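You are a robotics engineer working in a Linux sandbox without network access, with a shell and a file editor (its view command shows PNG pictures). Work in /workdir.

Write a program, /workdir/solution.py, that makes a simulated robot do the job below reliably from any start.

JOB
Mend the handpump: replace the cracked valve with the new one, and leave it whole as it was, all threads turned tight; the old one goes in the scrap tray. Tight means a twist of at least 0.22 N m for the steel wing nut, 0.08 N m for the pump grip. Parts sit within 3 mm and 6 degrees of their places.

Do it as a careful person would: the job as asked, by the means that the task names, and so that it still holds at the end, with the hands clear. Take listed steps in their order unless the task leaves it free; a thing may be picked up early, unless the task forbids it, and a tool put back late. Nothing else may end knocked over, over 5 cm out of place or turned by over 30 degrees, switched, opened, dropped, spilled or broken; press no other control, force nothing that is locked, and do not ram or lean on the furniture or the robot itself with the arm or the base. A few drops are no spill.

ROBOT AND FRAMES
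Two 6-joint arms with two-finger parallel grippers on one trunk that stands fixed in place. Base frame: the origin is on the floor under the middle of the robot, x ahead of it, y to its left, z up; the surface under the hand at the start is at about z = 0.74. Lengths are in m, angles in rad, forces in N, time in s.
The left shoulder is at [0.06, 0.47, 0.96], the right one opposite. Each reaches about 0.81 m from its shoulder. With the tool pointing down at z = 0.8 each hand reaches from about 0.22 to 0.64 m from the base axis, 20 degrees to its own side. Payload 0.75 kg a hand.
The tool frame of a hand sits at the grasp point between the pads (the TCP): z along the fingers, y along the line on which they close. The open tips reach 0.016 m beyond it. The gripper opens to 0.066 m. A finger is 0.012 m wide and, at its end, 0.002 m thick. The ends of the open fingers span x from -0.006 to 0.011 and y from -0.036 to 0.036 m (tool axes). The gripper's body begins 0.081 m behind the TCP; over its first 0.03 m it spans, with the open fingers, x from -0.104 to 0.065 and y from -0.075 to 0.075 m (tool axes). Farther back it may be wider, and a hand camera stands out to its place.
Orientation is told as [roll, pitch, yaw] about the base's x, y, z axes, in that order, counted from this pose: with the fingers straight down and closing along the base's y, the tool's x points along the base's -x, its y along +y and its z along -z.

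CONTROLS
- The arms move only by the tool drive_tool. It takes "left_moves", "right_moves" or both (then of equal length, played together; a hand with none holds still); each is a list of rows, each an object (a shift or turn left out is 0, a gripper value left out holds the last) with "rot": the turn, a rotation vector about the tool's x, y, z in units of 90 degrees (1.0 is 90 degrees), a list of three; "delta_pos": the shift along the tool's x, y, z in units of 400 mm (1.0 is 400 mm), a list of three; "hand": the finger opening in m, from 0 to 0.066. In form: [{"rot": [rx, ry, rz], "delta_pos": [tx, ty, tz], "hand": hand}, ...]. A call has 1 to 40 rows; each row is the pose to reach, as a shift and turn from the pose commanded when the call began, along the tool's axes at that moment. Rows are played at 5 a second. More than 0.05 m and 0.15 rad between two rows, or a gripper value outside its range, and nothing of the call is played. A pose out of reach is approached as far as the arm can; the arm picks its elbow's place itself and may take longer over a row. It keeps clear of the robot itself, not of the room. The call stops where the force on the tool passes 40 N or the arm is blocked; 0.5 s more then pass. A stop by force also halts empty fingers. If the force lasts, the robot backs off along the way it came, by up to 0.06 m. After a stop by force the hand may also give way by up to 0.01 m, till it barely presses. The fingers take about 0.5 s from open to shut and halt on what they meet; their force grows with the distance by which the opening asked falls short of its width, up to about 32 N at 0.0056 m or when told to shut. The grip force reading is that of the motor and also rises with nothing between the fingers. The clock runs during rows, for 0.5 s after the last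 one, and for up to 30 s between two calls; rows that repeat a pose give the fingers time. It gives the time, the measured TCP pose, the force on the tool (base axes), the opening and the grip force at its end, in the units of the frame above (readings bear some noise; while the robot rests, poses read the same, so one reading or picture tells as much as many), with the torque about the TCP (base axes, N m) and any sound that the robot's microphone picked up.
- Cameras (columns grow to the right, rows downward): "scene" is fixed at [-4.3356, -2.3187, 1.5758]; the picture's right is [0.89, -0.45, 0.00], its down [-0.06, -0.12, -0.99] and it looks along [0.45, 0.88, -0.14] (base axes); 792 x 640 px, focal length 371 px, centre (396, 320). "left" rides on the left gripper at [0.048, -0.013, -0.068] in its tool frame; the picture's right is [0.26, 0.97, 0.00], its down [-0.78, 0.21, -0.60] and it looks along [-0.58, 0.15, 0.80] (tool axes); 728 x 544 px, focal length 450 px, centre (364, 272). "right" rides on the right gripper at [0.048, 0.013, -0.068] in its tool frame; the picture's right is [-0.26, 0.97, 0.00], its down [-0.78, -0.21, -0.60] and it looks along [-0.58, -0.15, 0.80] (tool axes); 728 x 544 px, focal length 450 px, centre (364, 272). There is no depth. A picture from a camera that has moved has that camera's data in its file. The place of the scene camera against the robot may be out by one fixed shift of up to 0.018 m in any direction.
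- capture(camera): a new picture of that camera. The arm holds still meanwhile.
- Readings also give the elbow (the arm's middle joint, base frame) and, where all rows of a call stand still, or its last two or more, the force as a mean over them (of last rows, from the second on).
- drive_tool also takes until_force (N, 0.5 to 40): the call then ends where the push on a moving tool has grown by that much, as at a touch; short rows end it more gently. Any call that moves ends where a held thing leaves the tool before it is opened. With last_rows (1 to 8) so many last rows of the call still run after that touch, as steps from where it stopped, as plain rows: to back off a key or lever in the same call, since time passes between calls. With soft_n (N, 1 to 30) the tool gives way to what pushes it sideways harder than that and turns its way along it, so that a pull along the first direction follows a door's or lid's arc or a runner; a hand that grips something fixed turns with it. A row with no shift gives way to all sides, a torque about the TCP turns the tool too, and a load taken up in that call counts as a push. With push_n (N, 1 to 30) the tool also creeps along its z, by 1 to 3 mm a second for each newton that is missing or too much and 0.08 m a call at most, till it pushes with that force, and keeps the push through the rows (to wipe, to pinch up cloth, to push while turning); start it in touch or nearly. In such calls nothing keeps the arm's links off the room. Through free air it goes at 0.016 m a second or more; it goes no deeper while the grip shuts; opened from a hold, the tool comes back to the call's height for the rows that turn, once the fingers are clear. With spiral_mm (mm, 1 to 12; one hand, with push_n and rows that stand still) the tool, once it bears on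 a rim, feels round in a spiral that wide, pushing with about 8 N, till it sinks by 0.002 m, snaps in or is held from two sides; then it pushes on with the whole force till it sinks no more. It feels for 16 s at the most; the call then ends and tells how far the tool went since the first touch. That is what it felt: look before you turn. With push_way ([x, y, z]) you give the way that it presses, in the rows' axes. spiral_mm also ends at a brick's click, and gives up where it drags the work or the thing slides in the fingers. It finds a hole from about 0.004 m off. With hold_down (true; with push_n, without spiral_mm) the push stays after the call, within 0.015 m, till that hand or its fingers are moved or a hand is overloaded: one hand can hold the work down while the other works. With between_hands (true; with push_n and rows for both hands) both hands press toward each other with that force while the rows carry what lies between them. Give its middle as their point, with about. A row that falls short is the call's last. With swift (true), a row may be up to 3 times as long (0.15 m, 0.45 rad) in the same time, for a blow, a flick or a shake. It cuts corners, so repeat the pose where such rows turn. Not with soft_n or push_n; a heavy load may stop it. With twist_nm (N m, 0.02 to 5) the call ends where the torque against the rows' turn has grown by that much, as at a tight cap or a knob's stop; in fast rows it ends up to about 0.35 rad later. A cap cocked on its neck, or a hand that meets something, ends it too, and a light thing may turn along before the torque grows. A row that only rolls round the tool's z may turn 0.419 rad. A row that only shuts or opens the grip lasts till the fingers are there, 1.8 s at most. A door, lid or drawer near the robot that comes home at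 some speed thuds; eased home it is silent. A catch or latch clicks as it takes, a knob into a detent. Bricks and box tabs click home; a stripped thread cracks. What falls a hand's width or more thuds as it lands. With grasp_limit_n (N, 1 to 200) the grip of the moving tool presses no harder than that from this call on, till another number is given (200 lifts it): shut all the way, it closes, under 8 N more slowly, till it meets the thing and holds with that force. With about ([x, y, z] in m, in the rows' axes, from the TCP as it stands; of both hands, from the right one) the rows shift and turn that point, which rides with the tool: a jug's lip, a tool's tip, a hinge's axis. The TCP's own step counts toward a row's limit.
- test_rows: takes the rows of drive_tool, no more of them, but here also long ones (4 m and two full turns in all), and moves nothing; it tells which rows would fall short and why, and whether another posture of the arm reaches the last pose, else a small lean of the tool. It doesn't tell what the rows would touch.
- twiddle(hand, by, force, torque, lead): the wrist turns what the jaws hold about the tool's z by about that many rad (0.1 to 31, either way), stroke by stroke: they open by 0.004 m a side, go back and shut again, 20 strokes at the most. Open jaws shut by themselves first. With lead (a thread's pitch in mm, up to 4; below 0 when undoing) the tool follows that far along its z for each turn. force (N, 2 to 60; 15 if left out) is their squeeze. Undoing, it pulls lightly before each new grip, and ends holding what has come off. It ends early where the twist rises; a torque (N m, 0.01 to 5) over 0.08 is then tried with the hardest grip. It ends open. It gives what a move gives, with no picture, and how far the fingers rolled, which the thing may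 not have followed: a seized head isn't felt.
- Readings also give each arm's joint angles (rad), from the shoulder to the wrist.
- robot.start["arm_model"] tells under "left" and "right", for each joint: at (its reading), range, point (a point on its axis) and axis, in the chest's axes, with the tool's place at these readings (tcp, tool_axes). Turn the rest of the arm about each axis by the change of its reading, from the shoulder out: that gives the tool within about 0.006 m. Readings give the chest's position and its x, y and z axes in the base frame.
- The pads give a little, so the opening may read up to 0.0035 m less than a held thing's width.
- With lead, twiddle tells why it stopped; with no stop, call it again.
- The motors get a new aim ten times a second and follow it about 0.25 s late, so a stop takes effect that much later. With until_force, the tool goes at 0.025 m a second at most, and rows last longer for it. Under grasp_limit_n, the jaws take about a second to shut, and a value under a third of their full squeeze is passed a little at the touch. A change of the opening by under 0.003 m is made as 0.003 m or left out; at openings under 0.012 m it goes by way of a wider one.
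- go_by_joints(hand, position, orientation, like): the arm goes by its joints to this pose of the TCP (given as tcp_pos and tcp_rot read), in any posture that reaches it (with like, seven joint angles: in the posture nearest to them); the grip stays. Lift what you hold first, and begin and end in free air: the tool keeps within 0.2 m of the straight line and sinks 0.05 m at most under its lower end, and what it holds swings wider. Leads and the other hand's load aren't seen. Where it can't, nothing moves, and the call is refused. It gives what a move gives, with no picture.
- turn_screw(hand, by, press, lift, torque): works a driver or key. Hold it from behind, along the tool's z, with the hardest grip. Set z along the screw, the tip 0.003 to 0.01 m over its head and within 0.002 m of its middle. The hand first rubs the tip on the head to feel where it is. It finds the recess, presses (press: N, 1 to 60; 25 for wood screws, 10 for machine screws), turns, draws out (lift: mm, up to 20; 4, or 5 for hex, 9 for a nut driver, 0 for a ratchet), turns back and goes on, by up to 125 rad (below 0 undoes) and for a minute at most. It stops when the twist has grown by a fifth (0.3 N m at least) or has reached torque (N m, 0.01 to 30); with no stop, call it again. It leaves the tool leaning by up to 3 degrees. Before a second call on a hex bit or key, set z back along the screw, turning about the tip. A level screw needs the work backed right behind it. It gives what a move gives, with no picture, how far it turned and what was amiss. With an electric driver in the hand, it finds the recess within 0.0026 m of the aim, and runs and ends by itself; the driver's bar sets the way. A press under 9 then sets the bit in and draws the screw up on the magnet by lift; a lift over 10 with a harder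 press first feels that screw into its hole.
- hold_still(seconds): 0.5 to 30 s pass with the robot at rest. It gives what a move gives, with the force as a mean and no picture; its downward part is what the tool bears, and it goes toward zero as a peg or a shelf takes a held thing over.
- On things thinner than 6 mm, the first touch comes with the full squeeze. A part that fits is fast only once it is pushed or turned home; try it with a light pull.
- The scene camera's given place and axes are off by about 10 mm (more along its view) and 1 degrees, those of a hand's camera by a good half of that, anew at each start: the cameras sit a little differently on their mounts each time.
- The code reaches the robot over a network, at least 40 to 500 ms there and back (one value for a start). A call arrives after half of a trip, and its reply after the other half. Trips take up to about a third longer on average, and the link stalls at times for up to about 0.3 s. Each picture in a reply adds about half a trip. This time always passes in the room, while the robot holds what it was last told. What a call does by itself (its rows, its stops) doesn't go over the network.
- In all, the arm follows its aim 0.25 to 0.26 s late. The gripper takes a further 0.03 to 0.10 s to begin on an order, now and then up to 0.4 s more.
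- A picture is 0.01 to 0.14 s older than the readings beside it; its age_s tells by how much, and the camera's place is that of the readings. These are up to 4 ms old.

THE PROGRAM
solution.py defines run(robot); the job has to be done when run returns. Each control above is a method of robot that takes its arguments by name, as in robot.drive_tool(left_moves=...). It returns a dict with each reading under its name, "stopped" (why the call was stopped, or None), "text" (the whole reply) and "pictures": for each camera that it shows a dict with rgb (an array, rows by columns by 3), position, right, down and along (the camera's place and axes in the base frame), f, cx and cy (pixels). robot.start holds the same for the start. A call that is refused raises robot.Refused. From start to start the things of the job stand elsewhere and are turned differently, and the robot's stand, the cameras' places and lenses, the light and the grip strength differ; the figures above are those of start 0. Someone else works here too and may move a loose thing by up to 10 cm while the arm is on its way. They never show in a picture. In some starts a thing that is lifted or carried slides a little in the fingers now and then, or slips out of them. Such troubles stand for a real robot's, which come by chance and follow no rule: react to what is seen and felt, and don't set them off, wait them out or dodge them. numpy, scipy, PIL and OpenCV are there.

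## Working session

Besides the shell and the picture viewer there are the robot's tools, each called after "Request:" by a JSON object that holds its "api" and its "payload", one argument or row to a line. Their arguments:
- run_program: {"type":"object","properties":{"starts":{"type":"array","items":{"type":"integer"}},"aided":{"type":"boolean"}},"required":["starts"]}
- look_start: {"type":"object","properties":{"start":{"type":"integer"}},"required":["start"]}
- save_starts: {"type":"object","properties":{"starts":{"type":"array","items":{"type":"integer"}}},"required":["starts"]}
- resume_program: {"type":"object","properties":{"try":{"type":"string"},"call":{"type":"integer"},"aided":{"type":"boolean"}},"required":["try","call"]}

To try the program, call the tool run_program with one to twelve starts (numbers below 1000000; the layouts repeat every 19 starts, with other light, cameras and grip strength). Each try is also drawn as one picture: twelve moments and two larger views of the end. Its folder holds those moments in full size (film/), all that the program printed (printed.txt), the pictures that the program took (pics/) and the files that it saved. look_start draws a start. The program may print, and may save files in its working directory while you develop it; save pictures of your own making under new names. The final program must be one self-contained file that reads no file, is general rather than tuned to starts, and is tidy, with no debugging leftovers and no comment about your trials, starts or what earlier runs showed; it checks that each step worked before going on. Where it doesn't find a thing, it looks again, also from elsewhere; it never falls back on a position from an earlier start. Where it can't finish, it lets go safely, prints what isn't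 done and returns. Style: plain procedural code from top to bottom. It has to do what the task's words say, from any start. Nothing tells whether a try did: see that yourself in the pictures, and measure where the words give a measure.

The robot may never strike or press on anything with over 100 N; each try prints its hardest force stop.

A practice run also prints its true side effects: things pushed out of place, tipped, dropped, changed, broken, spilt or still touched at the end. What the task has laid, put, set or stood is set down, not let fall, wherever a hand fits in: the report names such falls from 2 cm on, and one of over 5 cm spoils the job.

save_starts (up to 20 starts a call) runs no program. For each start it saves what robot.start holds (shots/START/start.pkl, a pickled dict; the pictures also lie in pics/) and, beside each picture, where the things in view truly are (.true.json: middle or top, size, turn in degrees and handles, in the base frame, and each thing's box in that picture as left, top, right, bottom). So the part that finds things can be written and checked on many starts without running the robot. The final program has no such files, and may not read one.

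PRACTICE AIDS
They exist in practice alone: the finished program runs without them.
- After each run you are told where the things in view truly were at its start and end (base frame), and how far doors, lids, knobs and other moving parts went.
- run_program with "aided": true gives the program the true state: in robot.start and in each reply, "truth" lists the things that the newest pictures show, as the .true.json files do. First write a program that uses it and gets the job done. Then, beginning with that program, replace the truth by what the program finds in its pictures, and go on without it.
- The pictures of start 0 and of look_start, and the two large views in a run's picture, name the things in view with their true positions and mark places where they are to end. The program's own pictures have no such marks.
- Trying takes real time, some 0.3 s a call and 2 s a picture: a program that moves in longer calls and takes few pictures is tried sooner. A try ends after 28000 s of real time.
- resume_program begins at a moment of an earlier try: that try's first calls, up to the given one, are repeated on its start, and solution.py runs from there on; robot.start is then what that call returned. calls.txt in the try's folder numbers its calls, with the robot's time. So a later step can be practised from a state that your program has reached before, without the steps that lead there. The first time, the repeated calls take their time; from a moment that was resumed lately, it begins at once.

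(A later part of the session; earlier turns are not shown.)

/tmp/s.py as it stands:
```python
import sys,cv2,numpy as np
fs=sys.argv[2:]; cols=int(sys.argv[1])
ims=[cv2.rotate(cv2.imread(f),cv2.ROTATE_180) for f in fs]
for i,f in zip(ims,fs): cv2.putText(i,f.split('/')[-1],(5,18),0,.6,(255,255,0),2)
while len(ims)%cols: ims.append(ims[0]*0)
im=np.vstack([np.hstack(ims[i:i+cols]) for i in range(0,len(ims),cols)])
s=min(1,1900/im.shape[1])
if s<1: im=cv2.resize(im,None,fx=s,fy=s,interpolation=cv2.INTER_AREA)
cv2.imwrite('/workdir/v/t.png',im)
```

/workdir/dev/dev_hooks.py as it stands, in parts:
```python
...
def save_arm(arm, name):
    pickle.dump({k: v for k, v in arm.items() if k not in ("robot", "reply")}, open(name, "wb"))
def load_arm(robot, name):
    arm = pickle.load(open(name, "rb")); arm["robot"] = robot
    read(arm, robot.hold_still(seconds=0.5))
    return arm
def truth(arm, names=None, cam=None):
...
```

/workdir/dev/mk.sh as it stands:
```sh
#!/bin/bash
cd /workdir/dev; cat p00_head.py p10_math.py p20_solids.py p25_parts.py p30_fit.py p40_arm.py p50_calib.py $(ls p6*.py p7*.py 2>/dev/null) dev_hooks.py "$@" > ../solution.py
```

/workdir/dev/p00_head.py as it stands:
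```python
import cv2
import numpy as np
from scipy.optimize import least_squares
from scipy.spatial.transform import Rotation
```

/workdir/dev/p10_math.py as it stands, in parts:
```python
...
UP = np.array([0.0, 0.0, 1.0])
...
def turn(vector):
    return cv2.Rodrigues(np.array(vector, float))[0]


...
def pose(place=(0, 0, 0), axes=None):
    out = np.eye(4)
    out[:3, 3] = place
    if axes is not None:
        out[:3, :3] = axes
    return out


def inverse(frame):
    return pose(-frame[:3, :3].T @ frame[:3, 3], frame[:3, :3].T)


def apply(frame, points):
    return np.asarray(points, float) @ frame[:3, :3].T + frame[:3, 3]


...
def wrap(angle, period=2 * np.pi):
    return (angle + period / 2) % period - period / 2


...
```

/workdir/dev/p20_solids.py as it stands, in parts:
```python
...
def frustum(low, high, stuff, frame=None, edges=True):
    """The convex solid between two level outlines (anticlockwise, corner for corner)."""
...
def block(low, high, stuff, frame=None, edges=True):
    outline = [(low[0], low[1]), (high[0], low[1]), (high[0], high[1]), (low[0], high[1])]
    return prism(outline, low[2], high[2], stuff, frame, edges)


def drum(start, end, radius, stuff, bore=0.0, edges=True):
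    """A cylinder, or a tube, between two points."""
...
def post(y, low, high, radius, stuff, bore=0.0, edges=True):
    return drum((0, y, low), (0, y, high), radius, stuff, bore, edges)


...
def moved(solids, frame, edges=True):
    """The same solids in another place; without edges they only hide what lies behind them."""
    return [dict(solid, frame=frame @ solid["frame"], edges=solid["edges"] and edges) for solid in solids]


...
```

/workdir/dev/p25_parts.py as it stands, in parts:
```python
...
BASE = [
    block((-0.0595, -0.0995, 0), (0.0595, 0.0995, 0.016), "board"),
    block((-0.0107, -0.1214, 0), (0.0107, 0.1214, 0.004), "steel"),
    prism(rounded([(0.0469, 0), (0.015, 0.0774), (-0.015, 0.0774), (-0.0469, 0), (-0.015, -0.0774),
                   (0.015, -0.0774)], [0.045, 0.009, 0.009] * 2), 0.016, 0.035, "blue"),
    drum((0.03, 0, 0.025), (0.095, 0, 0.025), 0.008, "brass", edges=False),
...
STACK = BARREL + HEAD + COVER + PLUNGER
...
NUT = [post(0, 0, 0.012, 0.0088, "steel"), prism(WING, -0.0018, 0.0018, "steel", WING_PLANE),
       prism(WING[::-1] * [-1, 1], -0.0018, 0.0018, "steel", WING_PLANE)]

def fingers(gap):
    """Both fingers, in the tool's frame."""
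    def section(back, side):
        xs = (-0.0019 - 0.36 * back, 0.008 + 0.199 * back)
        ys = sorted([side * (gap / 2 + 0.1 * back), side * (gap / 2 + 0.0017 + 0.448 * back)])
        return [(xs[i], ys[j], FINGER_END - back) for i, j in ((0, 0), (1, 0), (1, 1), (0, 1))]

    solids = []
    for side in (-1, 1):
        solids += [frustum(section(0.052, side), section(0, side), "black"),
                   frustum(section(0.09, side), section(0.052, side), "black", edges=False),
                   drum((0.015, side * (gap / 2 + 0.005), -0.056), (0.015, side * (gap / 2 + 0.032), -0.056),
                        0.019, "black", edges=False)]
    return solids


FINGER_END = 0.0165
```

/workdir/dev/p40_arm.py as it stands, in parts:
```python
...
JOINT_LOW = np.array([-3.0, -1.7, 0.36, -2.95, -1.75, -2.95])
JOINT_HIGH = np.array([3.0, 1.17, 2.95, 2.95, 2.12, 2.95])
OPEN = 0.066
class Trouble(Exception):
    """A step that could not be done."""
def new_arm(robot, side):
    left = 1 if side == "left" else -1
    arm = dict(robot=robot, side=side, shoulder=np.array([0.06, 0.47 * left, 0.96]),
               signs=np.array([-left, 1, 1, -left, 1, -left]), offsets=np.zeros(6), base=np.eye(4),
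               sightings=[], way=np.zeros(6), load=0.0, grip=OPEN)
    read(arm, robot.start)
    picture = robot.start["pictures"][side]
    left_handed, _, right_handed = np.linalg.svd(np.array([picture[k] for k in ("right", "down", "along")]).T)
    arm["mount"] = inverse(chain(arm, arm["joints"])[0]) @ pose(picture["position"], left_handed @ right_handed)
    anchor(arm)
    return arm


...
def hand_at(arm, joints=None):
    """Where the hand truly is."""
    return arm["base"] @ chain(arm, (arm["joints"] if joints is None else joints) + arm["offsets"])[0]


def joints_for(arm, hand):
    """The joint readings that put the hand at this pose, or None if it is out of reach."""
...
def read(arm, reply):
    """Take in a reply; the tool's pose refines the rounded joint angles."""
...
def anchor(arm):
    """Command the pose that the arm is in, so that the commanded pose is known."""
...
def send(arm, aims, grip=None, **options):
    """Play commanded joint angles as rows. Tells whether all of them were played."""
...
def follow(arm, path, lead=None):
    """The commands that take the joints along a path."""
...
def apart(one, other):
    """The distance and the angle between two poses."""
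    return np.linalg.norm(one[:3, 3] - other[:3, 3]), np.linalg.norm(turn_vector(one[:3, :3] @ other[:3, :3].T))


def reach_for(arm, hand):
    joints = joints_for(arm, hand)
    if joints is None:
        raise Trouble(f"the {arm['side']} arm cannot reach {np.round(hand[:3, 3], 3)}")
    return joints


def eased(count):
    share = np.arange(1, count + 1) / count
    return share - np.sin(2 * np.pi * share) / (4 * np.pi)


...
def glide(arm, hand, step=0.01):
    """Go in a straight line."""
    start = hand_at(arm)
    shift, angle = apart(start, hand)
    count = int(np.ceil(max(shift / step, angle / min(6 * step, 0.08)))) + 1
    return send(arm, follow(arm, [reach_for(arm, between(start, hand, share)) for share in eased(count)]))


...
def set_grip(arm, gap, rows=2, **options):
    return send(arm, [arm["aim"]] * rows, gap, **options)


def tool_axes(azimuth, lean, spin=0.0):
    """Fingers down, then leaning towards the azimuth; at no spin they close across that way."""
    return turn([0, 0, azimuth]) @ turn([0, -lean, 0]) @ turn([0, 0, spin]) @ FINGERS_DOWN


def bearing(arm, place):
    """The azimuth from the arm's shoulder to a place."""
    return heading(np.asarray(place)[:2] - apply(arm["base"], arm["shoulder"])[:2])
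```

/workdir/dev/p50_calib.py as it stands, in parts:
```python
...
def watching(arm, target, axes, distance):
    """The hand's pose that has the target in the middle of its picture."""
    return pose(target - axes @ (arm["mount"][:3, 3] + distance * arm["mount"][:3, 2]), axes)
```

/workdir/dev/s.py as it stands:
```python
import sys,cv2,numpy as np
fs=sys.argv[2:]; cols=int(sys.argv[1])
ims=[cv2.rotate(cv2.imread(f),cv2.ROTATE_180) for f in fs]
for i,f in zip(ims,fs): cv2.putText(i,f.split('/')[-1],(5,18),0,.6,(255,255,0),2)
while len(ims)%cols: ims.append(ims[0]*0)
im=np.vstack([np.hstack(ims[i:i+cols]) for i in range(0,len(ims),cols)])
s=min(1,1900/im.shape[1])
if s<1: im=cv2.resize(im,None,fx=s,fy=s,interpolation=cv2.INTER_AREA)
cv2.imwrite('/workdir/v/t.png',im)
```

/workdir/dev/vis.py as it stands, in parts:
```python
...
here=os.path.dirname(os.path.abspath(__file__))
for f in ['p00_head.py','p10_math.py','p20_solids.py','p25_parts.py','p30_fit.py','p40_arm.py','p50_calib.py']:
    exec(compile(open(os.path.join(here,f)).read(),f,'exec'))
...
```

```bash
cd /workdir/runs/; cd $(ls -d 0* | tail -1); pwd; cut -c1-200 log.txt; cd pics; python /workdir/dev/s.py 4 $(ls *left.png | tail -12)
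```

```text
/workdir/runs/017_start4
[-0.6   0.38  1.78  1.41  1.46 -2.21] [-0.83  0.42  1.7   1.28  1.65 -2.24]
[-0.6   0.74  1.8   1.46  1.37 -2.59] [-0.83  0.78  1.72  1.27  1.51 -2.59]
[-0.6   0.86  1.76  1.48  1.36 -2.67] [-0.83  0.88  1.68  1.27  1.49 -2.65]
   . l t=334.3 n=16 p=[ 16.22 223.67 259.9 ] gap=56.5 F=[-3.6 -3.3 -6.7] T=[ 0.1  -0.06  0.07] lag=[-0.33 -0.88 -1.45  1.31  0.86  0.63]  
   . l t=337.9 n=14 p=[ 15.5  223.43  76.96] gap=56.5 F=[-2.8 -1.6 -4.6] T=[-0.05  0.01 -0.08] lag=[-0.25 -0.95 -1.    1.38  0.54 -0.48]  
picture 1 (truth)
      TRUTH pump barrel [0.509, 0.519, 0.8] yaw -71.0 tilt 1 [0.754, 0.845] [0.058, 0.058, 0.09]
      TRUTH spout head [0.488, 0.511, 0.856] yaw -69.0 tilt 1 [0.837, 0.874] [0.142, 0.114, 0.035]
      TRUTH pump cover [0.506, 0.517, 0.883] yaw -73.0 tilt 1 [0.872, 0.895] [0.148, 0.068, 0.021]
      TRUTH pump grip [0.506, 0.517, 0.911] yaw -71.0 tilt 1 [0.893, 0.928] [0.022, 0.09, 0.033]
   . l t=340.5 n=7 p=[ 17.87 225.09  62.44] gap=56.5 F=[-1.2 -1.3 -3. ] T=[ 0.01  0.04 -0.06] lag=[-0.2  -0.91 -0.78  0.86  0.62 -0.2 ]  
   . l t=341.6 n=2 p=[ 18.13 225.21  62.18] gap=56.5 F=[-1.3  1.8  1.9] T=[ 0.06 -0.15  0.  ] lag=[ 0.41 -0.39  0.2   0.23 -0.08  0.48]  
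picture 2 (truth)
      TRUTH pump barrel [0.511, 0.52, 0.785] yaw -70.0 tilt 0 [0.74, 0.83] [0.058, 0.058, 0.09]
      TRUTH spout head [0.491, 0.512, 0.841] yaw -69.0 tilt 0 [0.823, 0.859] [0.142, 0.114, 0.035]
      TRUTH pump cover [0.508, 0.519, 0.869] yaw -73.0 tilt 0 [0.858, 0.879] [0.148, 0.068, 0.021]
      TRUTH pump grip [0.507, 0.518, 0.896] yaw -70.0 tilt 2 [0.878, 0.914] [0.022, 0.09, 0.033]
   . l t=343.0 n=2 p=[ 17.93 224.96  60.68] gap=66.0 F=[-0.3  1.7  0.2] T=[-0.03  0.   -0.12] lag=[ 0.37 -0.41 -0.02  0.11  0.28  0.4 ]  
picture 3 (truth)
      TRUTH pump barrel [0.511, 0.521, 0.785] yaw -70.0 tilt 0 [0.74, 0.83] [0.058, 0.058, 0.09]
      TRUTH spout head [0.49, 0.512, 0.84] yaw -68.0 tilt 0 [0.823, 0.858] [0.142, 0.114, 0.035]
      TRUTH pump cover [0.508, 0.519, 0.868] yaw -73.0 tilt 0 [0.858, 0.879] [0.148, 0.068, 0.021]
      TRUTH pump grip [0.507, 0.518, 0.896] yaw -70.0 tilt 2 [0.878, 0.914] [0.022, 0.09, 0.033]
   . l t=345.6 n=8 p=[ -7.79 266.98  62.92] gap=66.0 F=[-1.7 -2.2  1.7] T=[ 0.12 -0.01  0.07] lag=[-0.37 -0.46 -0.6   0.3   0.46  0.18]  
picture 4 (truth)
      TRUTH pump barrel [0.511, 0.521, 0.785] yaw -70.0 tilt 0 [0.74, 0.83] [0.058, 0.058, 0.09]
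      TRUTH spout head [0.49, 0.512, 0.84] yaw -68.0 tilt 0 [0.823, 0.858] [0.142, 0.114, 0.035]
      TRUTH pump cover [0.508, 0.519, 0.868] yaw -73.0 tilt 0 [0.858, 0.879] [0.148, 0.068, 0.021]
      TRUTH pump grip [0.507, 0.518, 0.896] yaw -70.0 tilt 2 [0.878, 0.914] [0.022, 0.09, 0.033]
   . l t=347.9 n=6 p=[-37.05 318.64  71.62] gap=66.0 F=[-2.1 -2.2  2. ] T=[ 0.07 -0.03  0.07] lag=[-0.45 -0.46 -0.57  0.12  0.35 -0.01]  
picture 5 (truth)
      TRUTH pump barrel [0.511, 0.521, 0.785] yaw -70.0 tilt 0 [0.74, 0.83] [0.058, 0.058, 0.09]
      TRUTH spout head [0.49, 0.512, 0.84] yaw -68.0 tilt 0 [0.823, 0.858] [0.142, 0.114, 0.035]
      TRUTH pump cover [0.508, 0.519, 0.868] yaw -73.0 tilt 0 [0.858, 0.879] [0.148, 0.068, 0.021]
      TRUTH pump grip [0.507, 0.518, 0.896] yaw -70.0 tilt 2 [0.878, 0.914] [0.022, 0.09, 0.033]
   . l t=350.7 n=9 p=[-46.89 337.08 279.59] gap=66.0 F=[ 0.6  0.  -2.1] T=[0.11 0.01 0.03] lag=[-0.41 -1.85 -0.57  0.87  0.45  0.27]  
   . l t=355.7 n=21 p=[-121.55  224.92  234.18] gap=66.0 F=[2.8 1.1 0.3] T=[-0.04  0.02 -0.06] lag=[ 0.54 -0.97 -0.12 -0.32 -0.24  0.73]  
picture 6 (truth)
      TRUTH new valve [0.296, 0.049, 0.751] yaw 68.0 tilt 0 [0.74, 0.763] [0.041, 0.041, 0.023]
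      TRUTH valve cage [0.49, 0.3, 0.794] yaw -90.0 tilt 0 [0.78, 0.809] [0.048, 0.048, 0.029]
      TRUTH pump barrel [0.511, 0.521, 0.785] yaw -70.0 tilt 0 [0.74, 0.83] [0.058, 0.058, 0.09]
      TRUTH spout head [0.49, 0.512, 0.84] yaw -68.0 tilt 0 [0.823, 0.858] [0.142, 0.114, 0.035]
      TRUTH pump cover [0.508, 0.519, 0.868] yaw -73.0 tilt 0 [0.858, 0.879] [0.148, 0.068, 0.021]
      TRUTH steel wing nut [0.359, 0.399, 0.751] yaw 0.0 tilt 0 [0.74, 0.762] [0.042, 0.018, 0.022]
      TRUTH steel wing nut [0.37, 0.316, 0.751] yaw 158.0 tilt 0 [0.74, 0.762] [0.042, 0.018, 0.022]
      TRUTH pump grip [0.507, 0.518, 0.896] yaw -70.0 tilt 2 [0.878, 0.914] [0.022, 0.09, 0.033]
      TRUTH cracked valve [0.49, 0.3, 0.786] yaw -90.0 tilt 0 [0.775, 0.798] [0.041, 0.041, 0.023]
      TRUTH crusher crank [0.539, -0.512, 0.773] yaw -2.0 tilt 0 [0.74, 0.806] [0.122, 0.029, 0.066]
   . l t=358.7 n=10 p=[-138.94    6.83  156.1 ] gap=66.0 F=[0.  0.9 1.9] T=[ 0.01  0.03 -0.04] lag=[ 0.28 -0.08 -0.38 -0.19 -0.09  0.14]  
picture 7 (truth)
      TRUTH new valve [0.296, 0.049, 0.751] yaw 68.0 tilt 0 [0.74, 0.763] [0.041, 0.041, 0.023]
      TRUTH valve cage [0.49, 0.3, 0.794] yaw -90.0 tilt 0 [0.78, 0.809] [0.048, 0.048, 0.029]
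      TRUTH pump barrel [0.511, 0.521, 0.785] yaw -70.0 tilt 0 [0.74, 0.83] [0.058, 0.058, 0.09]
      TRUTH spout head [0.49, 0.512, 0.84] yaw -68.0 tilt 0 [0.823, 0.858] [0.142, 0.114, 0.035]
      TRUTH pump cover [0.508, 0.519, 0.868] yaw -73.0 tilt 0 [0.858, 0.879] [0.148, 0.068, 0.021]
      TRUTH steel wing nut [0.359, 0.399, 0.751] yaw 0.0 tilt 0 [0.74, 0.762] [0.042, 0.018, 0.022]
      TRUTH steel wing nut [0.37, 0.316, 0.751] yaw 158.0 tilt 0 [0.74, 0.762] [0.042, 0.018, 0.022]
      TRUTH pump grip [0.507, 0.518, 0.896] yaw -70.0 tilt 2 [0.878, 0.914] [0.022, 0.09, 0.033]
      TRUTH cracked valve [0.49, 0.3, 0.786] yaw -90.0 tilt 0 [0.775, 0.798] [0.041, 0.041, 0.023]
      TRUTH scrap tray [0.534, 0.034, 0.755] yaw 171.0 tilt 0 [0.74, 0.77] [0.13, 0.1, 0.03]
      TRUTH crusher crank [0.539, -0.512, 0.773] yaw -2.0 tilt 0 [0.74, 0.806] [0.122, 0.029, 0.066]
   . l t=361.6 n=9 p=[-88.18  -8.96  83.48] gap=66.0 F=[ 0.9 -0.3  1.2] T=[ 0.09 -0.01  0.03] lag=[ 0.35 -0.3  -0.1  -0.17  0.03  0.2 ]  
picture 8 (truth)
      TRUTH new valve [0.296, 0.049, 0.751] yaw 68.0 tilt 0 [0.74, 0.763] [0.041, 0.041, 0.023]
      TRUTH valve cage [0.49, 0.3, 0.794] yaw -90.0 tilt 0 [0.78, 0.809] [0.048, 0.048, 0.029]
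      TRUTH cracked valve [0.49, 0.3, 0.786] yaw -90.0 tilt 0 [0.775, 0.798] [0.041, 0.041, 0.023]
   . l t=364.2 n=8 p=[-58.09  -7.33  95.89] gap=66.0 F=[-2.8  0.8 -0.1] T=[-0.04 -0.05  0.03] lag=[-0.38 -0.37 -1.04  0.23  0.54 -0.52]  
picture 9 (truth)
      TRUTH new valve [0.296, 0.049, 0.751] yaw 68.0 tilt 0 [0.74, 0.763] [0.041, 0.041, 0.023]
      TRUTH valve cage [0.49, 0.3, 0.794] yaw -90.0 tilt 0 [0.78, 0.809] [0.048, 0.048, 0.029]
      TRUTH cracked valve [0.49, 0.3, 0.786] yaw -90.0 tilt 0 [0.775, 0.798] [0.041, 0.041, 0.023]
   . l t=367.3 n=10 p=[-23.34 -16.35 191.6 ] gap=66.0 F=[-5.8  1.5 -0.5] T=[ 0.03 -0.04  0.01] lag=[-0.3  -0.25 -1.47  0.24  0.59  0.02]  
picture 10 (truth)
      TRUTH new valve [0.296, 0.049, 0.751] yaw 68.0 tilt 0 [0.74, 0.763] [0.041, 0.041, 0.023]
      TRUTH valve cage [0.49, 0.3, 0.794] yaw -90.0 tilt 0 [0.78, 0.809] [0.048, 0.048, 0.029]
```

View /workdir/v/t.png

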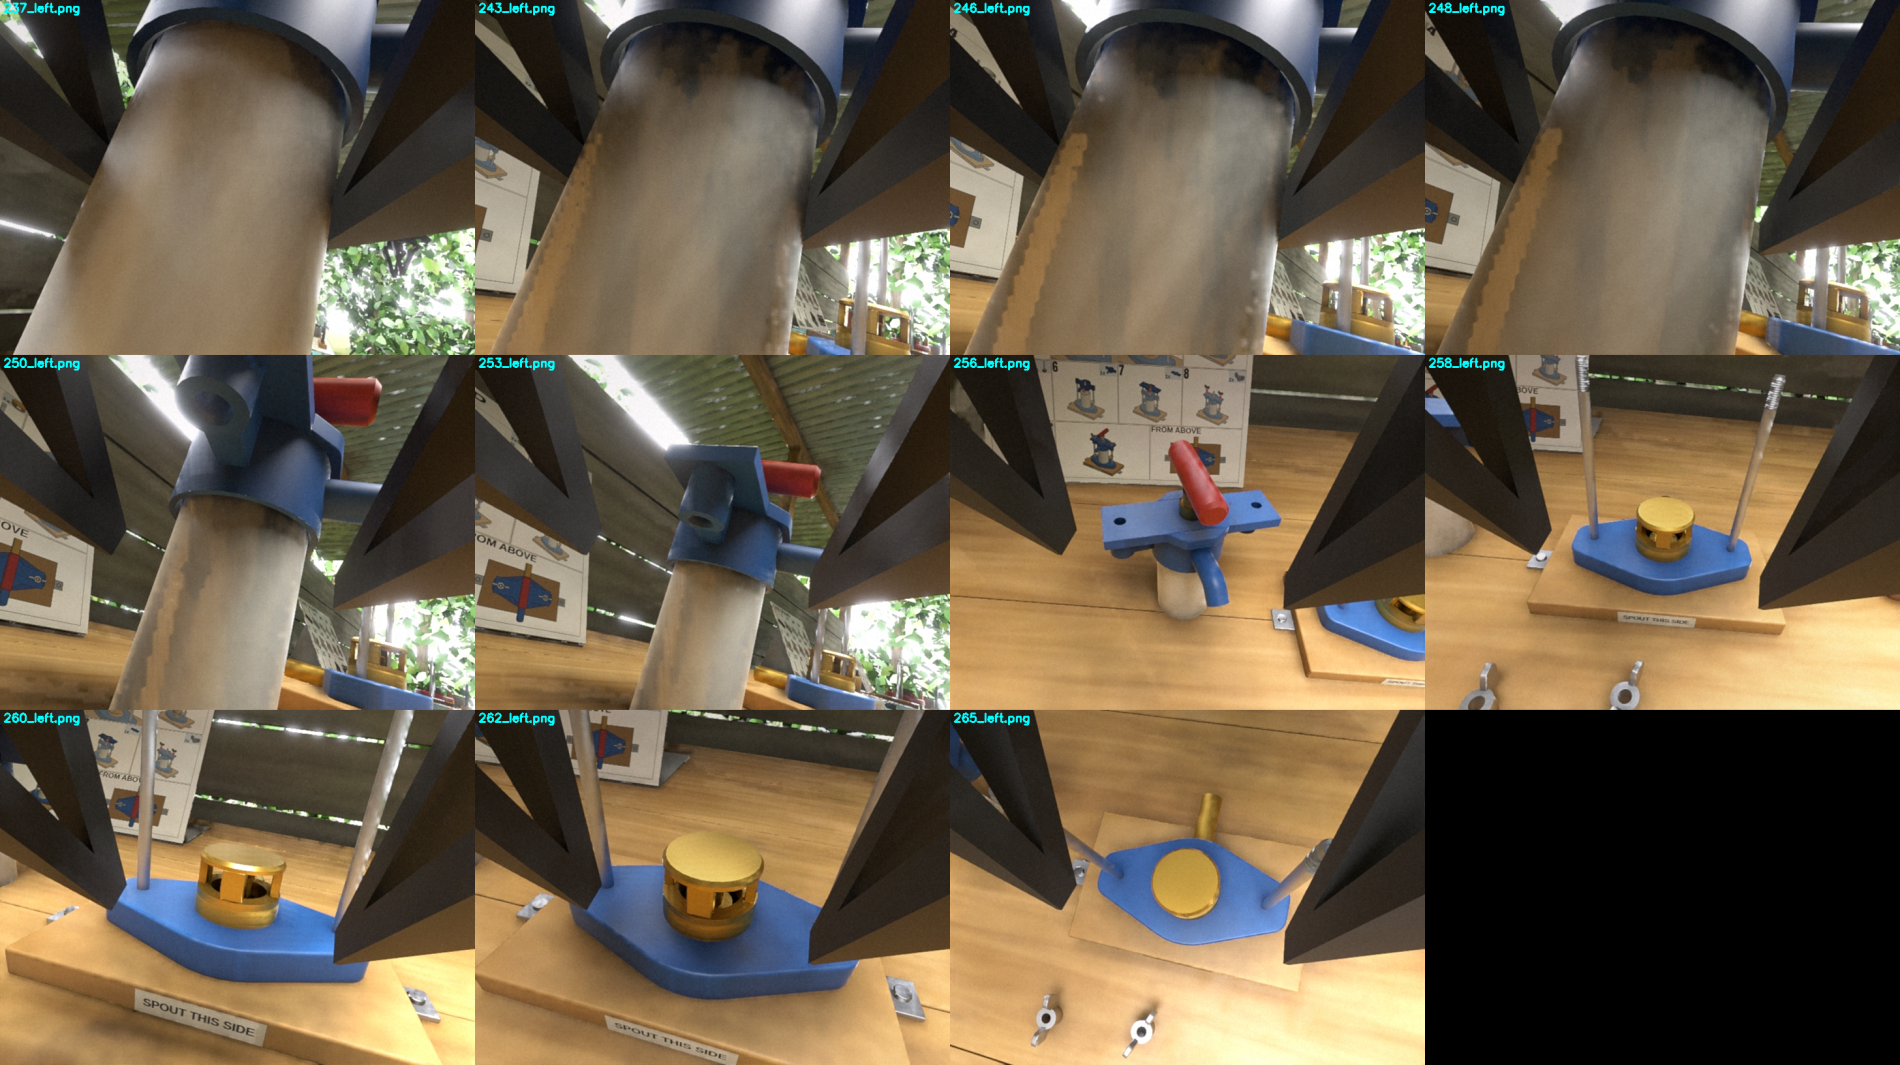

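```bash
cd /workdir/dev; cat > p45_paths.py <<'E'
# ---------------------------------------------------------------- keeping clear of things

def hand_solids(arm, gap):
    """What the hand takes up, in the tool's frame."""
    side = np.sign(arm["mount"][1, 3])
    solids = [block((-0.029, -0.076, -0.105), (0.027, 0.076, -0.081), "black"),
              block((0.02, 0.013 * side - 0.012, -0.088), (0.065, 0.013 * side + 0.012, -0.065), "black"),
              block((-0.104, -0.023, -0.135), (-0.055, 0.023, -0.09), "black"),
              block((-0.055, -0.02, -0.14), (0.025, 0.02, -0.1), "black"),
              drum((0, 0, -0.22), (0, 0, -0.14), 0.044, "black")]
    for way in (-1, 1):
        ys = sorted([way * (gap / 2 + 0.004), way * (gap / 2 + 0.03)])
        solids += [finger_piece(gap, way, 0.0, 0.062), block((-0.029, ys[0], -0.081), (0.03, ys[1], -0.0455), "black")]
    return solids


def skin(solids, pitch=0.006):
    """Points all over the solids."""
    points = []
    for solid in solids:
        if "radius" in solid:
            angle = np.linspace(0, 2 * np.pi, 6 + int(2 * np.pi * solid["radius"] / pitch), endpoint=False)
            low = solid["radius"] * np.c_[np.cos(angle), np.sin(angle), 0 * angle]
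            high = low + solid["length"] * UP
        else:
            starts, ends = np.split(solid["starts"], 3), np.split(solid["ends"], 3)
            counts = 1 + (np.linalg.norm(ends[0] - starts[0], axis=1) / pitch).astype(int)
            low, high = (np.vstack([np.linspace(a, b, n, endpoint=False) for a, b, n in zip(starts[i], ends[i], counts)])
                         for i in (0, 1))
        middle = high.mean(0)
        layers = [np.linspace(low, high, 2 + int(np.linalg.norm(high[0] - low[0]) / pitch)),
                  np.linspace(middle + 0 * high, high, 1 + int(np.linalg.norm(high - middle, axis=1).min() / pitch),
                              endpoint=False)]
        points.append(apply(solid["frame"], np.vstack([layer.reshape(-1, 3) for layer in layers])))
    return np.vstack(points)


def distance_to(solids, points):
    """About how far the nearest of the points is from the solids (below zero inside one)."""
    least = 1.0
    for solid in solids if len(points) else []:
        local = apply(inverse(solid["frame"]), points)
        if "radius" in solid:
            away = np.maximum(np.hypot(local[:, 0], local[:, 1]) - solid["radius"],
                              np.maximum(-local[:, 2], local[:, 2] - solid["length"]))
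        else:
            away = (solid["normals"] @ local.T - solid["offsets"][:, None]).max(0)
        least = min(least, away.min())
    return least


def clearance_test(arm, gap, without=()):
    """A function that tells how much room the hand and its load have at given joint angles."""
    things = arm["things"]
    cloud = np.vstack([apply(thing["at"], thing["skin"]) for name, thing in things.items()
                       if thing["at"] is not None and name not in without])
    solids = hand_solids(arm, gap)
    if arm["held"]:
        solids += moved(things[arm["held"]]["solids"], arm["in_hand"])
    corners = skin(solids, 0.05)

    def room(joints):
        hand = hand_at(arm, joints)
        local = apply(inverse(hand), cloud)
        near = ((local > corners.min(0) - 0.03) & (local < corners.max(0) + 0.03)).all(1)
        lowest = apply(hand, corners)[:, 2]
        return min(0.03, distance_to(solids, local[near]), lowest[corners[:, 2] < -0.04].min(), lowest.min() + 0.015)

    return room


def raised(arm, hand, height):
    """Joint angles for the pose at another height, drawn in towards the shoulder as far as need be."""
    inward = -np.array([np.cos(bearing(arm, hand[:3, 3])), np.sin(bearing(arm, hand[:3, 3])), 0])
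    for back in np.arange(0, 0.2, 0.01):
        joints = joints_for(arm, pose((height - hand[2, 3]) * UP + back * inward) @ hand)
        if joints is not None:
            return joints
    return None


def rows_between(arm, start, end, pace):
    """A smooth run of joint angles from one posture to another."""
    marks = [hand_at(arm, start + share * (end - start)) for share in np.linspace(0, 1, 5)]
    shift, angle = 4 * np.max([apart(a, b) for a, b in zip(marks, marks[1:])], axis=0)
    count = int(np.ceil(max(shift / 0.03, angle / 0.105, np.abs(end - start).max() / 0.16) / pace))
    return [start + share * (end - start) for share in eased(count)] if np.abs(end - start).max() > 1e-4 else []


def route(arm, goal, pace=1.0):
    """The way to a posture: straight if there is room, else up, across and down."""
    start, room = arm["joints"], clearance_test(arm, max(arm["gap"], 0.0 if arm["held"] else arm["grip"]))
    ends = hand_at(arm, start), hand_at(arm, goal)
    rooms = room(start), room(goal)
    top, best = max(end[2, 3] for end in ends), (-np.inf, None)
    for height in [None] + list(top + np.array([0.0, 0.03, 0.06, 0.1, 0.15, 0.2, 0.26])):
        marks = [start] + ([] if height is None else [raised(arm, end, height) for end in ends]) + [goal]
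        if any(mark is None for mark in marks):
            continue
        path = [row for a, b in zip(marks, marks[1:]) for row in rows_between(arm, a, b, pace)]
        worst = 1.0
        for joints in [a + share * (b - a) for a, b in zip([start] + path, path) for share in (0.5, 1.0)]:
            hand = hand_at(arm, joints)
            needed = min([0.02] + [there - 0.003 + 0.12 * apart(hand, end)[0] for there, end in zip(rooms, ends)])
            worst = min(worst, room(joints) - needed)
            if worst < min(best[0], 0):
                break
        if worst >= 0:
            return path
        best = max(best, (worst, path), key=lambda option: option[0])
    note("tight route", best[0], rooms)  #dev
    if best[0] < -0.012:
        raise Trouble(f"no free way for the {arm['side']} arm")
    return best[1]


def go(arm, hand, pace=1.0):
    """Go to a pose, round whatever stands in the way."""
    path = route(arm, reach_for(arm, hand), pace)
    return send(arm, follow(arm, path))


def ease_of(arm, joints):
    """Above zero where the joints keep well within their ranges."""
    return min((joints - JOINT_LOW - [0, 0, 0.12, 0, 0, 0]).min(), (JOINT_HIGH - joints).min(), joints[4] - 0.3)


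def best_of(arm, options, gap, without=(), wanted=0.012):
    """Of options (cost, poses), the one whose poses are all in reach with the most room. None if none is."""
    room, best = clearance_test(arm, gap, without), (-np.inf, None)
    for option in sorted(options, key=lambda option: option[0]):
        if -option[0] <= best[0]:
            break
        postures = [joints_for(arm, hand) for hand in option[1]]
        if any(joints is None or ease_of(arm, joints) < 0 for joints in postures):
            continue
        least = min(room(joints) for joints in postures)
        score = -option[0] - 100 * max(wanted - least, 0) - 2 * max(0.15 - min(ease_of(arm, q) for q in postures), 0)
        if least > 0.001 and score > best[0]:
            best = (score, option)
    return best[1]


E
python - <<'E'
s=open('p25_parts.py').read()
old=s[s.index('def fingers(gap)'):]
new='''FINGER_END = 0.0165
TIPS = np.array([0.003, 0.0, FINGER_END])


def finger_piece(gap, side, near, far, edges=True):
    """The stretch of a finger between two distances from its end, in the tool's frame."""
    def section(back):
        xs = (-0.0019 - 0.36 * back, 0.008 + 0.199 * back)
        ys = sorted([side * (gap / 2 + 0.1 * back), side * (gap / 2 + 0.0017 + 0.448 * back)])
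        return [(xs[i], ys[j], FINGER_END - back) for i, j in ((0, 0), (1, 0), (1, 1), (0, 1))]

    return frustum(section(far), section(near), "black", edges=edges)


def fingers(gap):
    """Both fingers as the hand's camera sees them."""
    solids = []
    for side in (-1, 1):
        solids += [finger_piece(gap, side, 0.0, 0.052), finger_piece(gap, side, 0.052, 0.09, edges=False),
                   drum((0.015, side * (gap / 2 + 0.005), -0.056), (0.015, side * (gap / 2 + 0.032), -0.056),
                        0.019, "black", edges=False)]
    return solids


'''
open('p25_parts.py','w').write(s.replace(old,new))
s=open('p40_arm.py').read()
s=s.replace("sightings=[], way=np.zeros(6), load=0.0, grip=OPEN)","sightings=[], way=np.zeros(6), load=0.0, grip=OPEN, held=None)")
s=s.replace('''def bearing(arm''','''def tips_at(place, axes):
    """The hand's pose that has the middle of the fingertips at a place."""
    return pose(np.asarray(place) - axes @ TIPS, axes)


def bearing(arm''')
open('p40_arm.py','w').write(s)
E
sed -i 's/p40_arm.py p50_calib.py/p40_arm.py p45_paths.py p50_calib.py/' mk.sh; sed -i "s/'p40_arm.py',/'p40_arm.py','p45_paths.py',/" vis.py
tail -1 ../runs/017_start4/calls.txt
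cat > x2.py <<'E'
def thing(solids,at): return dict(solids=solids,skin=skin(solids),at=at)
def around(L,place,leans,hover=.05,step=10):
    b=bearing(L,place)
    return [(lean+.1*abs(wrap(a-b)),[tips_at(np.array(place)+h*UP,tool_axes(a,lean)) for h in (0,hover)]) for lean in leans for a in np.radians(np.arange(-180,180,step))]
def run(robot):
    L=load_arm(robot,'/workdir/runs/017_start4/L.pkl'); anchor(L); L['held']=None
    CAGE=[post(0,0,.029,.024,'brass')]
    T=L['things']=dict(base=thing(BASE,np.eye(4)),stack=thing(STACK,pose([.021,.221,-.035],turn([0,0,.35]))),
        cage=thing(CAGE,pose([0,0,.04])),n0=thing(NUT,pose([-.131,.099,0],turn([0,0,1.57]))),n1=thing(NUT,pose([-.12,.016,0],turn([0,0,1.2]))))
    t0=time.time()
    o=best_of(L,around(L,[0,0,.056],[0,.15,.3,.45]),.062,['cage']); note(o,time.time()-t0)
    set_grip(L,.062,1)
    t0=time.time(); go(L,o[1][1]); note(time.time()-t0)
    truth(L,['cage','valve'])
    glide(L,o[1][0],.008)
    set_grip(L,0)
    truth(L,['cage','valve'])
    L['held']='cage'; L['in_hand']=inverse(hand_at(L))@T['cage']['at']; T['cage']['at']=None
    glide(L,o[1][1],.006)
    truth(L,['cage','valve'])
    p=best_of(L,around(L,[-.2,.16,.016],[0]),.062); note(p)
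    go(L,p[1][1]); glide(L,p[1][0],.008); set_grip(L,.062)
    T['cage']['at']=hand_at(L)@L['in_hand']; L['held']=None
    glide(L,p[1][1],.02)
    truth(L,['cage','valve'])
    go(L,watching(L,np.array([-.2,.16,.02]),tool_axes(0,.3),.16))
    truth(L,['cage','valve'])
    go(L,watching(L,np.array([0,0,.04]),tool_axes(0,.55),.15))
    truth(L,['cage','valve'])
    go(L,watching(L,np.array([0,0,.04]),tool_axes(0,.2),.15))
    truth(L,['cage','valve'])
    set_grip(L,.024,1)
    o=best_of(L,around(L,[0,0,.046],[0,.15,.3,.45]),.024); note(o)
    go(L,o[1][1])
    truth(L,['cage','valve'])
    glide(L,o[1][0],.008)
    set_grip(L,0)
    truth(L,['cage','valve'])
    glide(L,o[1][1],.006)
    truth(L,['cage','valve'])
    p=best_of(L,around(L,[-.11,-.14,.011],[0]),.024); note(p)
    go(L,p[1][1]); glide(L,p[1][0],.008); set_grip(L,.05)
    glide(L,p[1][1],.02)
    truth(L,['cage','valve'])
    go(L,watching(L,np.array([-.11,-.14,.01]),tool_axes(-.8,.5),.14))
    truth(L,['cage','valve'])
    go(L,watching(L,np.array([-.194,-.251,.01]),tool_axes(-1,.5),.14))
    truth(L,['cage','valve'])
    go(L,watching(L,np.array([0,0,.04]),tool_axes(0,.2),.15))
    truth(L,['cage','valve'])
    save_arm(L,'L.pkl')
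E
./mk.sh x2.py; python - <<'E'
import sys; sys.path.insert(0,'/workdir/dev')
from vis import *
import pickle,time
exec(open('x2.py').read())
note=print
L=pickle.load(open('/workdir/runs/017_start4/L.pkl','rb')); L['held']=None
CAGE=[post(0,0,.029,.024,'brass')]
T=L['things']=dict(base=thing(BASE,np.eye(4)),stack=thing(STACK,pose([.021,.221,-.035],turn([0,0,.35]))),
        cage=thing(CAGE,pose([0,0,.04])),n0=thing(NUT,pose([-.131,.099,0],turn([0,0,1.57]))),n1=thing(NUT,pose([-.12,.016,0],turn([0,0,1.2]))))
print({k:len(v['skin']) for k,v in T.items()})
t0=time.time();o=best_of(L,around(L,[0,0,.056],[0,.15,.3,.45]),.062,['cage']); print(o,time.time()-t0)
room=clearance_test(L,.062,['cage']); print([room(joints_for(L,h)) for h in o[1]])
t0=time.time();p=route(L,joints_for(L,o[1][1])); print(len(p),time.time()-t0)
for q in p: print(hand_at(L,q)[:3,3],room(q))
E
```

```text
220 367.4 s capture
{'base': 3446, 'stack': 3401, 'cage': 310, 'n0': 156, 'n1': 156}
(np.float64(0.0504745308019011), [array([[-0.6428,  0.766 ,  0.    ,  0.0019],
       [ 0.766 ,  0.6428,  0.    , -0.0023],
       [ 0.    ,  0.    , -1.    ,  0.0725],
       [ 0.    ,  0.    ,  0.    ,  1.    ]]), array([[-0.6428,  0.766 ,  0.    ,  0.0019],
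       [ 0.766 ,  0.6428,  0.    , -0.0023],
       [ 0.    ,  0.    , -1.    ,  0.1225],
       [ 0.    ,  0.    ,  0.    ,  1.    ]])]) 0.20130443572998047
[np.float64(0.010318877900993454), np.float64(0.010318877900993517)]
13 0.16043877601623535
[-0.0219 -0.0158  0.191 ] 0.019680400707169532
[-0.0201 -0.0151  0.1902] 0.020145035906388546
[-0.0174 -0.0139  0.1894] 0.020904408731102213
[-0.014  -0.0122  0.1886] 0.022163786808843906
[-0.0101 -0.01    0.1883] 0.024119229588801624
[-0.0064 -0.0078  0.1886] 0.022391969436276707
[-0.0032 -0.0058  0.1893] 0.02459892309337007
[-0.0008 -0.0042  0.1902] 0.03
[ 0.0008 -0.0031  0.1909] 0.03
[ 0.0019 -0.0023  0.1916] 0.03
[ 0.003  -0.0027  0.1731] 0.02838871945265875
[ 0.003  -0.0027  0.1405] 0.012040927340755417
[ 0.0019 -0.0023  0.1225] 0.010318877900993517
```

```bash
cd /workdir; ls; ls dev runs; wc -l dev/*.py; cat dev/mk.sh; cat dev/x2.py
```

```text
dev
pics
runs
shots
solution.py
start0
v
dev:
ba.py
ba0.npy
ba0.py
body0.py
dev_hooks.py
e1.py
e2.py
e3.py
fing0.py
fing1.py
kerr.py
kerr2.py
kin0.py
lib0.py
mk.sh
model0.py
p00_head.py
p10_math.py
p20_solids.py
p25_parts.py
p30_fit.py
p40_arm.py
p45_paths.py
p50_calib.py
pump1.pkl
pump1.py
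pump2.pkl
pump2.py
rect0.py
s.py
vis.py
x1.py
x2.py

runs:
002_start1
003_start4
004_start0
004_start2
004_start4
004_start6
005_start0
005_start1
006_start0
006_start4
007_start4
008_start4
009_start4
010_start4
011_start4
012_start4
013_start4
014_start4
015_start4
016_start4
017_start4
   51 dev/ba.py
   30 dev/ba0.py
   24 dev/body0.py
   30 dev/dev_hooks.py
   23 dev/e1.py
   40 dev/e2.py
   21 dev/e3.py
   26 dev/fing0.py
   33 dev/fing1.py
   13 dev/kerr.py
   31 dev/kerr2.py
   25 dev/kin0.py
   55 dev/lib0.py
   34 dev/model0.py
    5 dev/p00_head.py
   54 dev/p10_math.py
  121 dev/p20_solids.py
   69 dev/p25_parts.py
  118 dev/p30_fit.py
  217 dev/p40_arm.py
  143 dev/p45_paths.py
  107 dev/p50_calib.py
   45 dev/pump1.py
   13 dev/pump2.py
   23 dev/rect0.py
    9 dev/s.py
   24 dev/vis.py
   22 dev/x1.py
   51 dev/x2.py
 1457 total
#!/bin/bash
cd /workdir/dev; cat p00_head.py p10_math.py p20_solids.py p25_parts.py p30_fit.py p40_arm.py p45_paths.py p50_calib.py $(ls p6*.py p7*.py 2>/dev/null) dev_hooks.py "$@" > ../solution.py
def thing(solids,at): return dict(solids=solids,skin=skin(solids),at=at)
def around(L,place,leans,hover=.05,step=10):
    b=bearing(L,place)
    return [(lean+.1*abs(wrap(a-b)),[tips_at(np.array(place)+h*UP,tool_axes(a,lean)) for h in (0,hover)]) for lean in leans for a in np.radians(np.arange(-180,180,step))]
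def run(robot):
    L=load_arm(robot,'/workdir/runs/017_start4/L.pkl'); anchor(L); L['held']=None
    CAGE=[post(0,0,.029,.024,'brass')]
    T=L['things']=dict(base=thing(BASE,np.eye(4)),stack=thing(STACK,pose([.021,.221,-.035],turn([0,0,.35]))),
        cage=thing(CAGE,pose([0,0,.04])),n0=thing(NUT,pose([-.131,.099,0],turn([0,0,1.57]))),n1=thing(NUT,pose([-.12,.016,0],turn([0,0,1.2]))))
    t0=time.time()
    o=best_of(L,around(L,[0,0,.056],[0,.15,.3,.45]),.062,['cage']); note(o,time.time()-t0)
    set_grip(L,.062,1)
    t0=time.time(); go(L,o[1][1]); note(time.time()-t0)
    truth(L,['cage','valve'])
    glide(L,o[1][0],.008)
    set_grip(L,0)
    truth(L,['cage','valve'])
    L['held']='cage'; L['in_hand']=inverse(hand_at(L))@T['cage']['at']; T['cage']['at']=None
    glide(L,o[1][1],.006)
    truth(L,['cage','valve'])
    p=best_of(L,around(L,[-.2,.16,.016],[0]),.062); note(p)
    go(L,p[1][1]); glide(L,p[1][0],.008); set_grip(L,.062)
    T['cage']['at']=hand_at(L)@L['in_hand']; L['held']=None
    glide(L,p[1][1],.02)
    truth(L,['cage','valve'])
    go(L,watching(L,np.array([-.2,.16,.02]),tool_axes(0,.3),.16))
    truth(L,['cage','valve'])
    go(L,watching(L,np.array([0,0,.04]),tool_axes(0,.55),.15))
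    truth(L,['cage','valve'])
    go(L,watching(L,np.array([0,0,.04]),tool_axes(0,.2),.15))
    truth(L,['cage','valve'])
    set_grip(L,.024,1)
    o=best_of(L,around(L,[0,0,.046],[0,.15,.3,.45]),.024); note(o)
    go(L,o[1][1])
    truth(L,['cage','valve'])
    glide(L,o[1][0],.008)
    set_grip(L,0)
    truth(L,['cage','valve'])
    glide(L,o[1][1],.006)
    truth(L,['cage','valve'])
    p=best_of(L,around(L,[-.11,-.14,.011],[0]),.024); note(p)
    go(L,p[1][1]); glide(L,p[1][0],.008); set_grip(L,.05)
    glide(L,p[1][1],.02)
    truth(L,['cage','valve'])
    go(L,watching(L,np.array([-.11,-.14,.01]),tool_axes(-.8,.5),.14))
    truth(L,['cage','valve'])
    go(L,watching(L,np.array([-.194,-.251,.01]),tool_axes(-1,.5),.14))
    truth(L,['cage','valve'])
    go(L,watching(L,np.array([0,0,.04]),tool_axes(0,.2),.15))
    truth(L,['cage','valve'])
    save_arm(L,'L.pkl')
```

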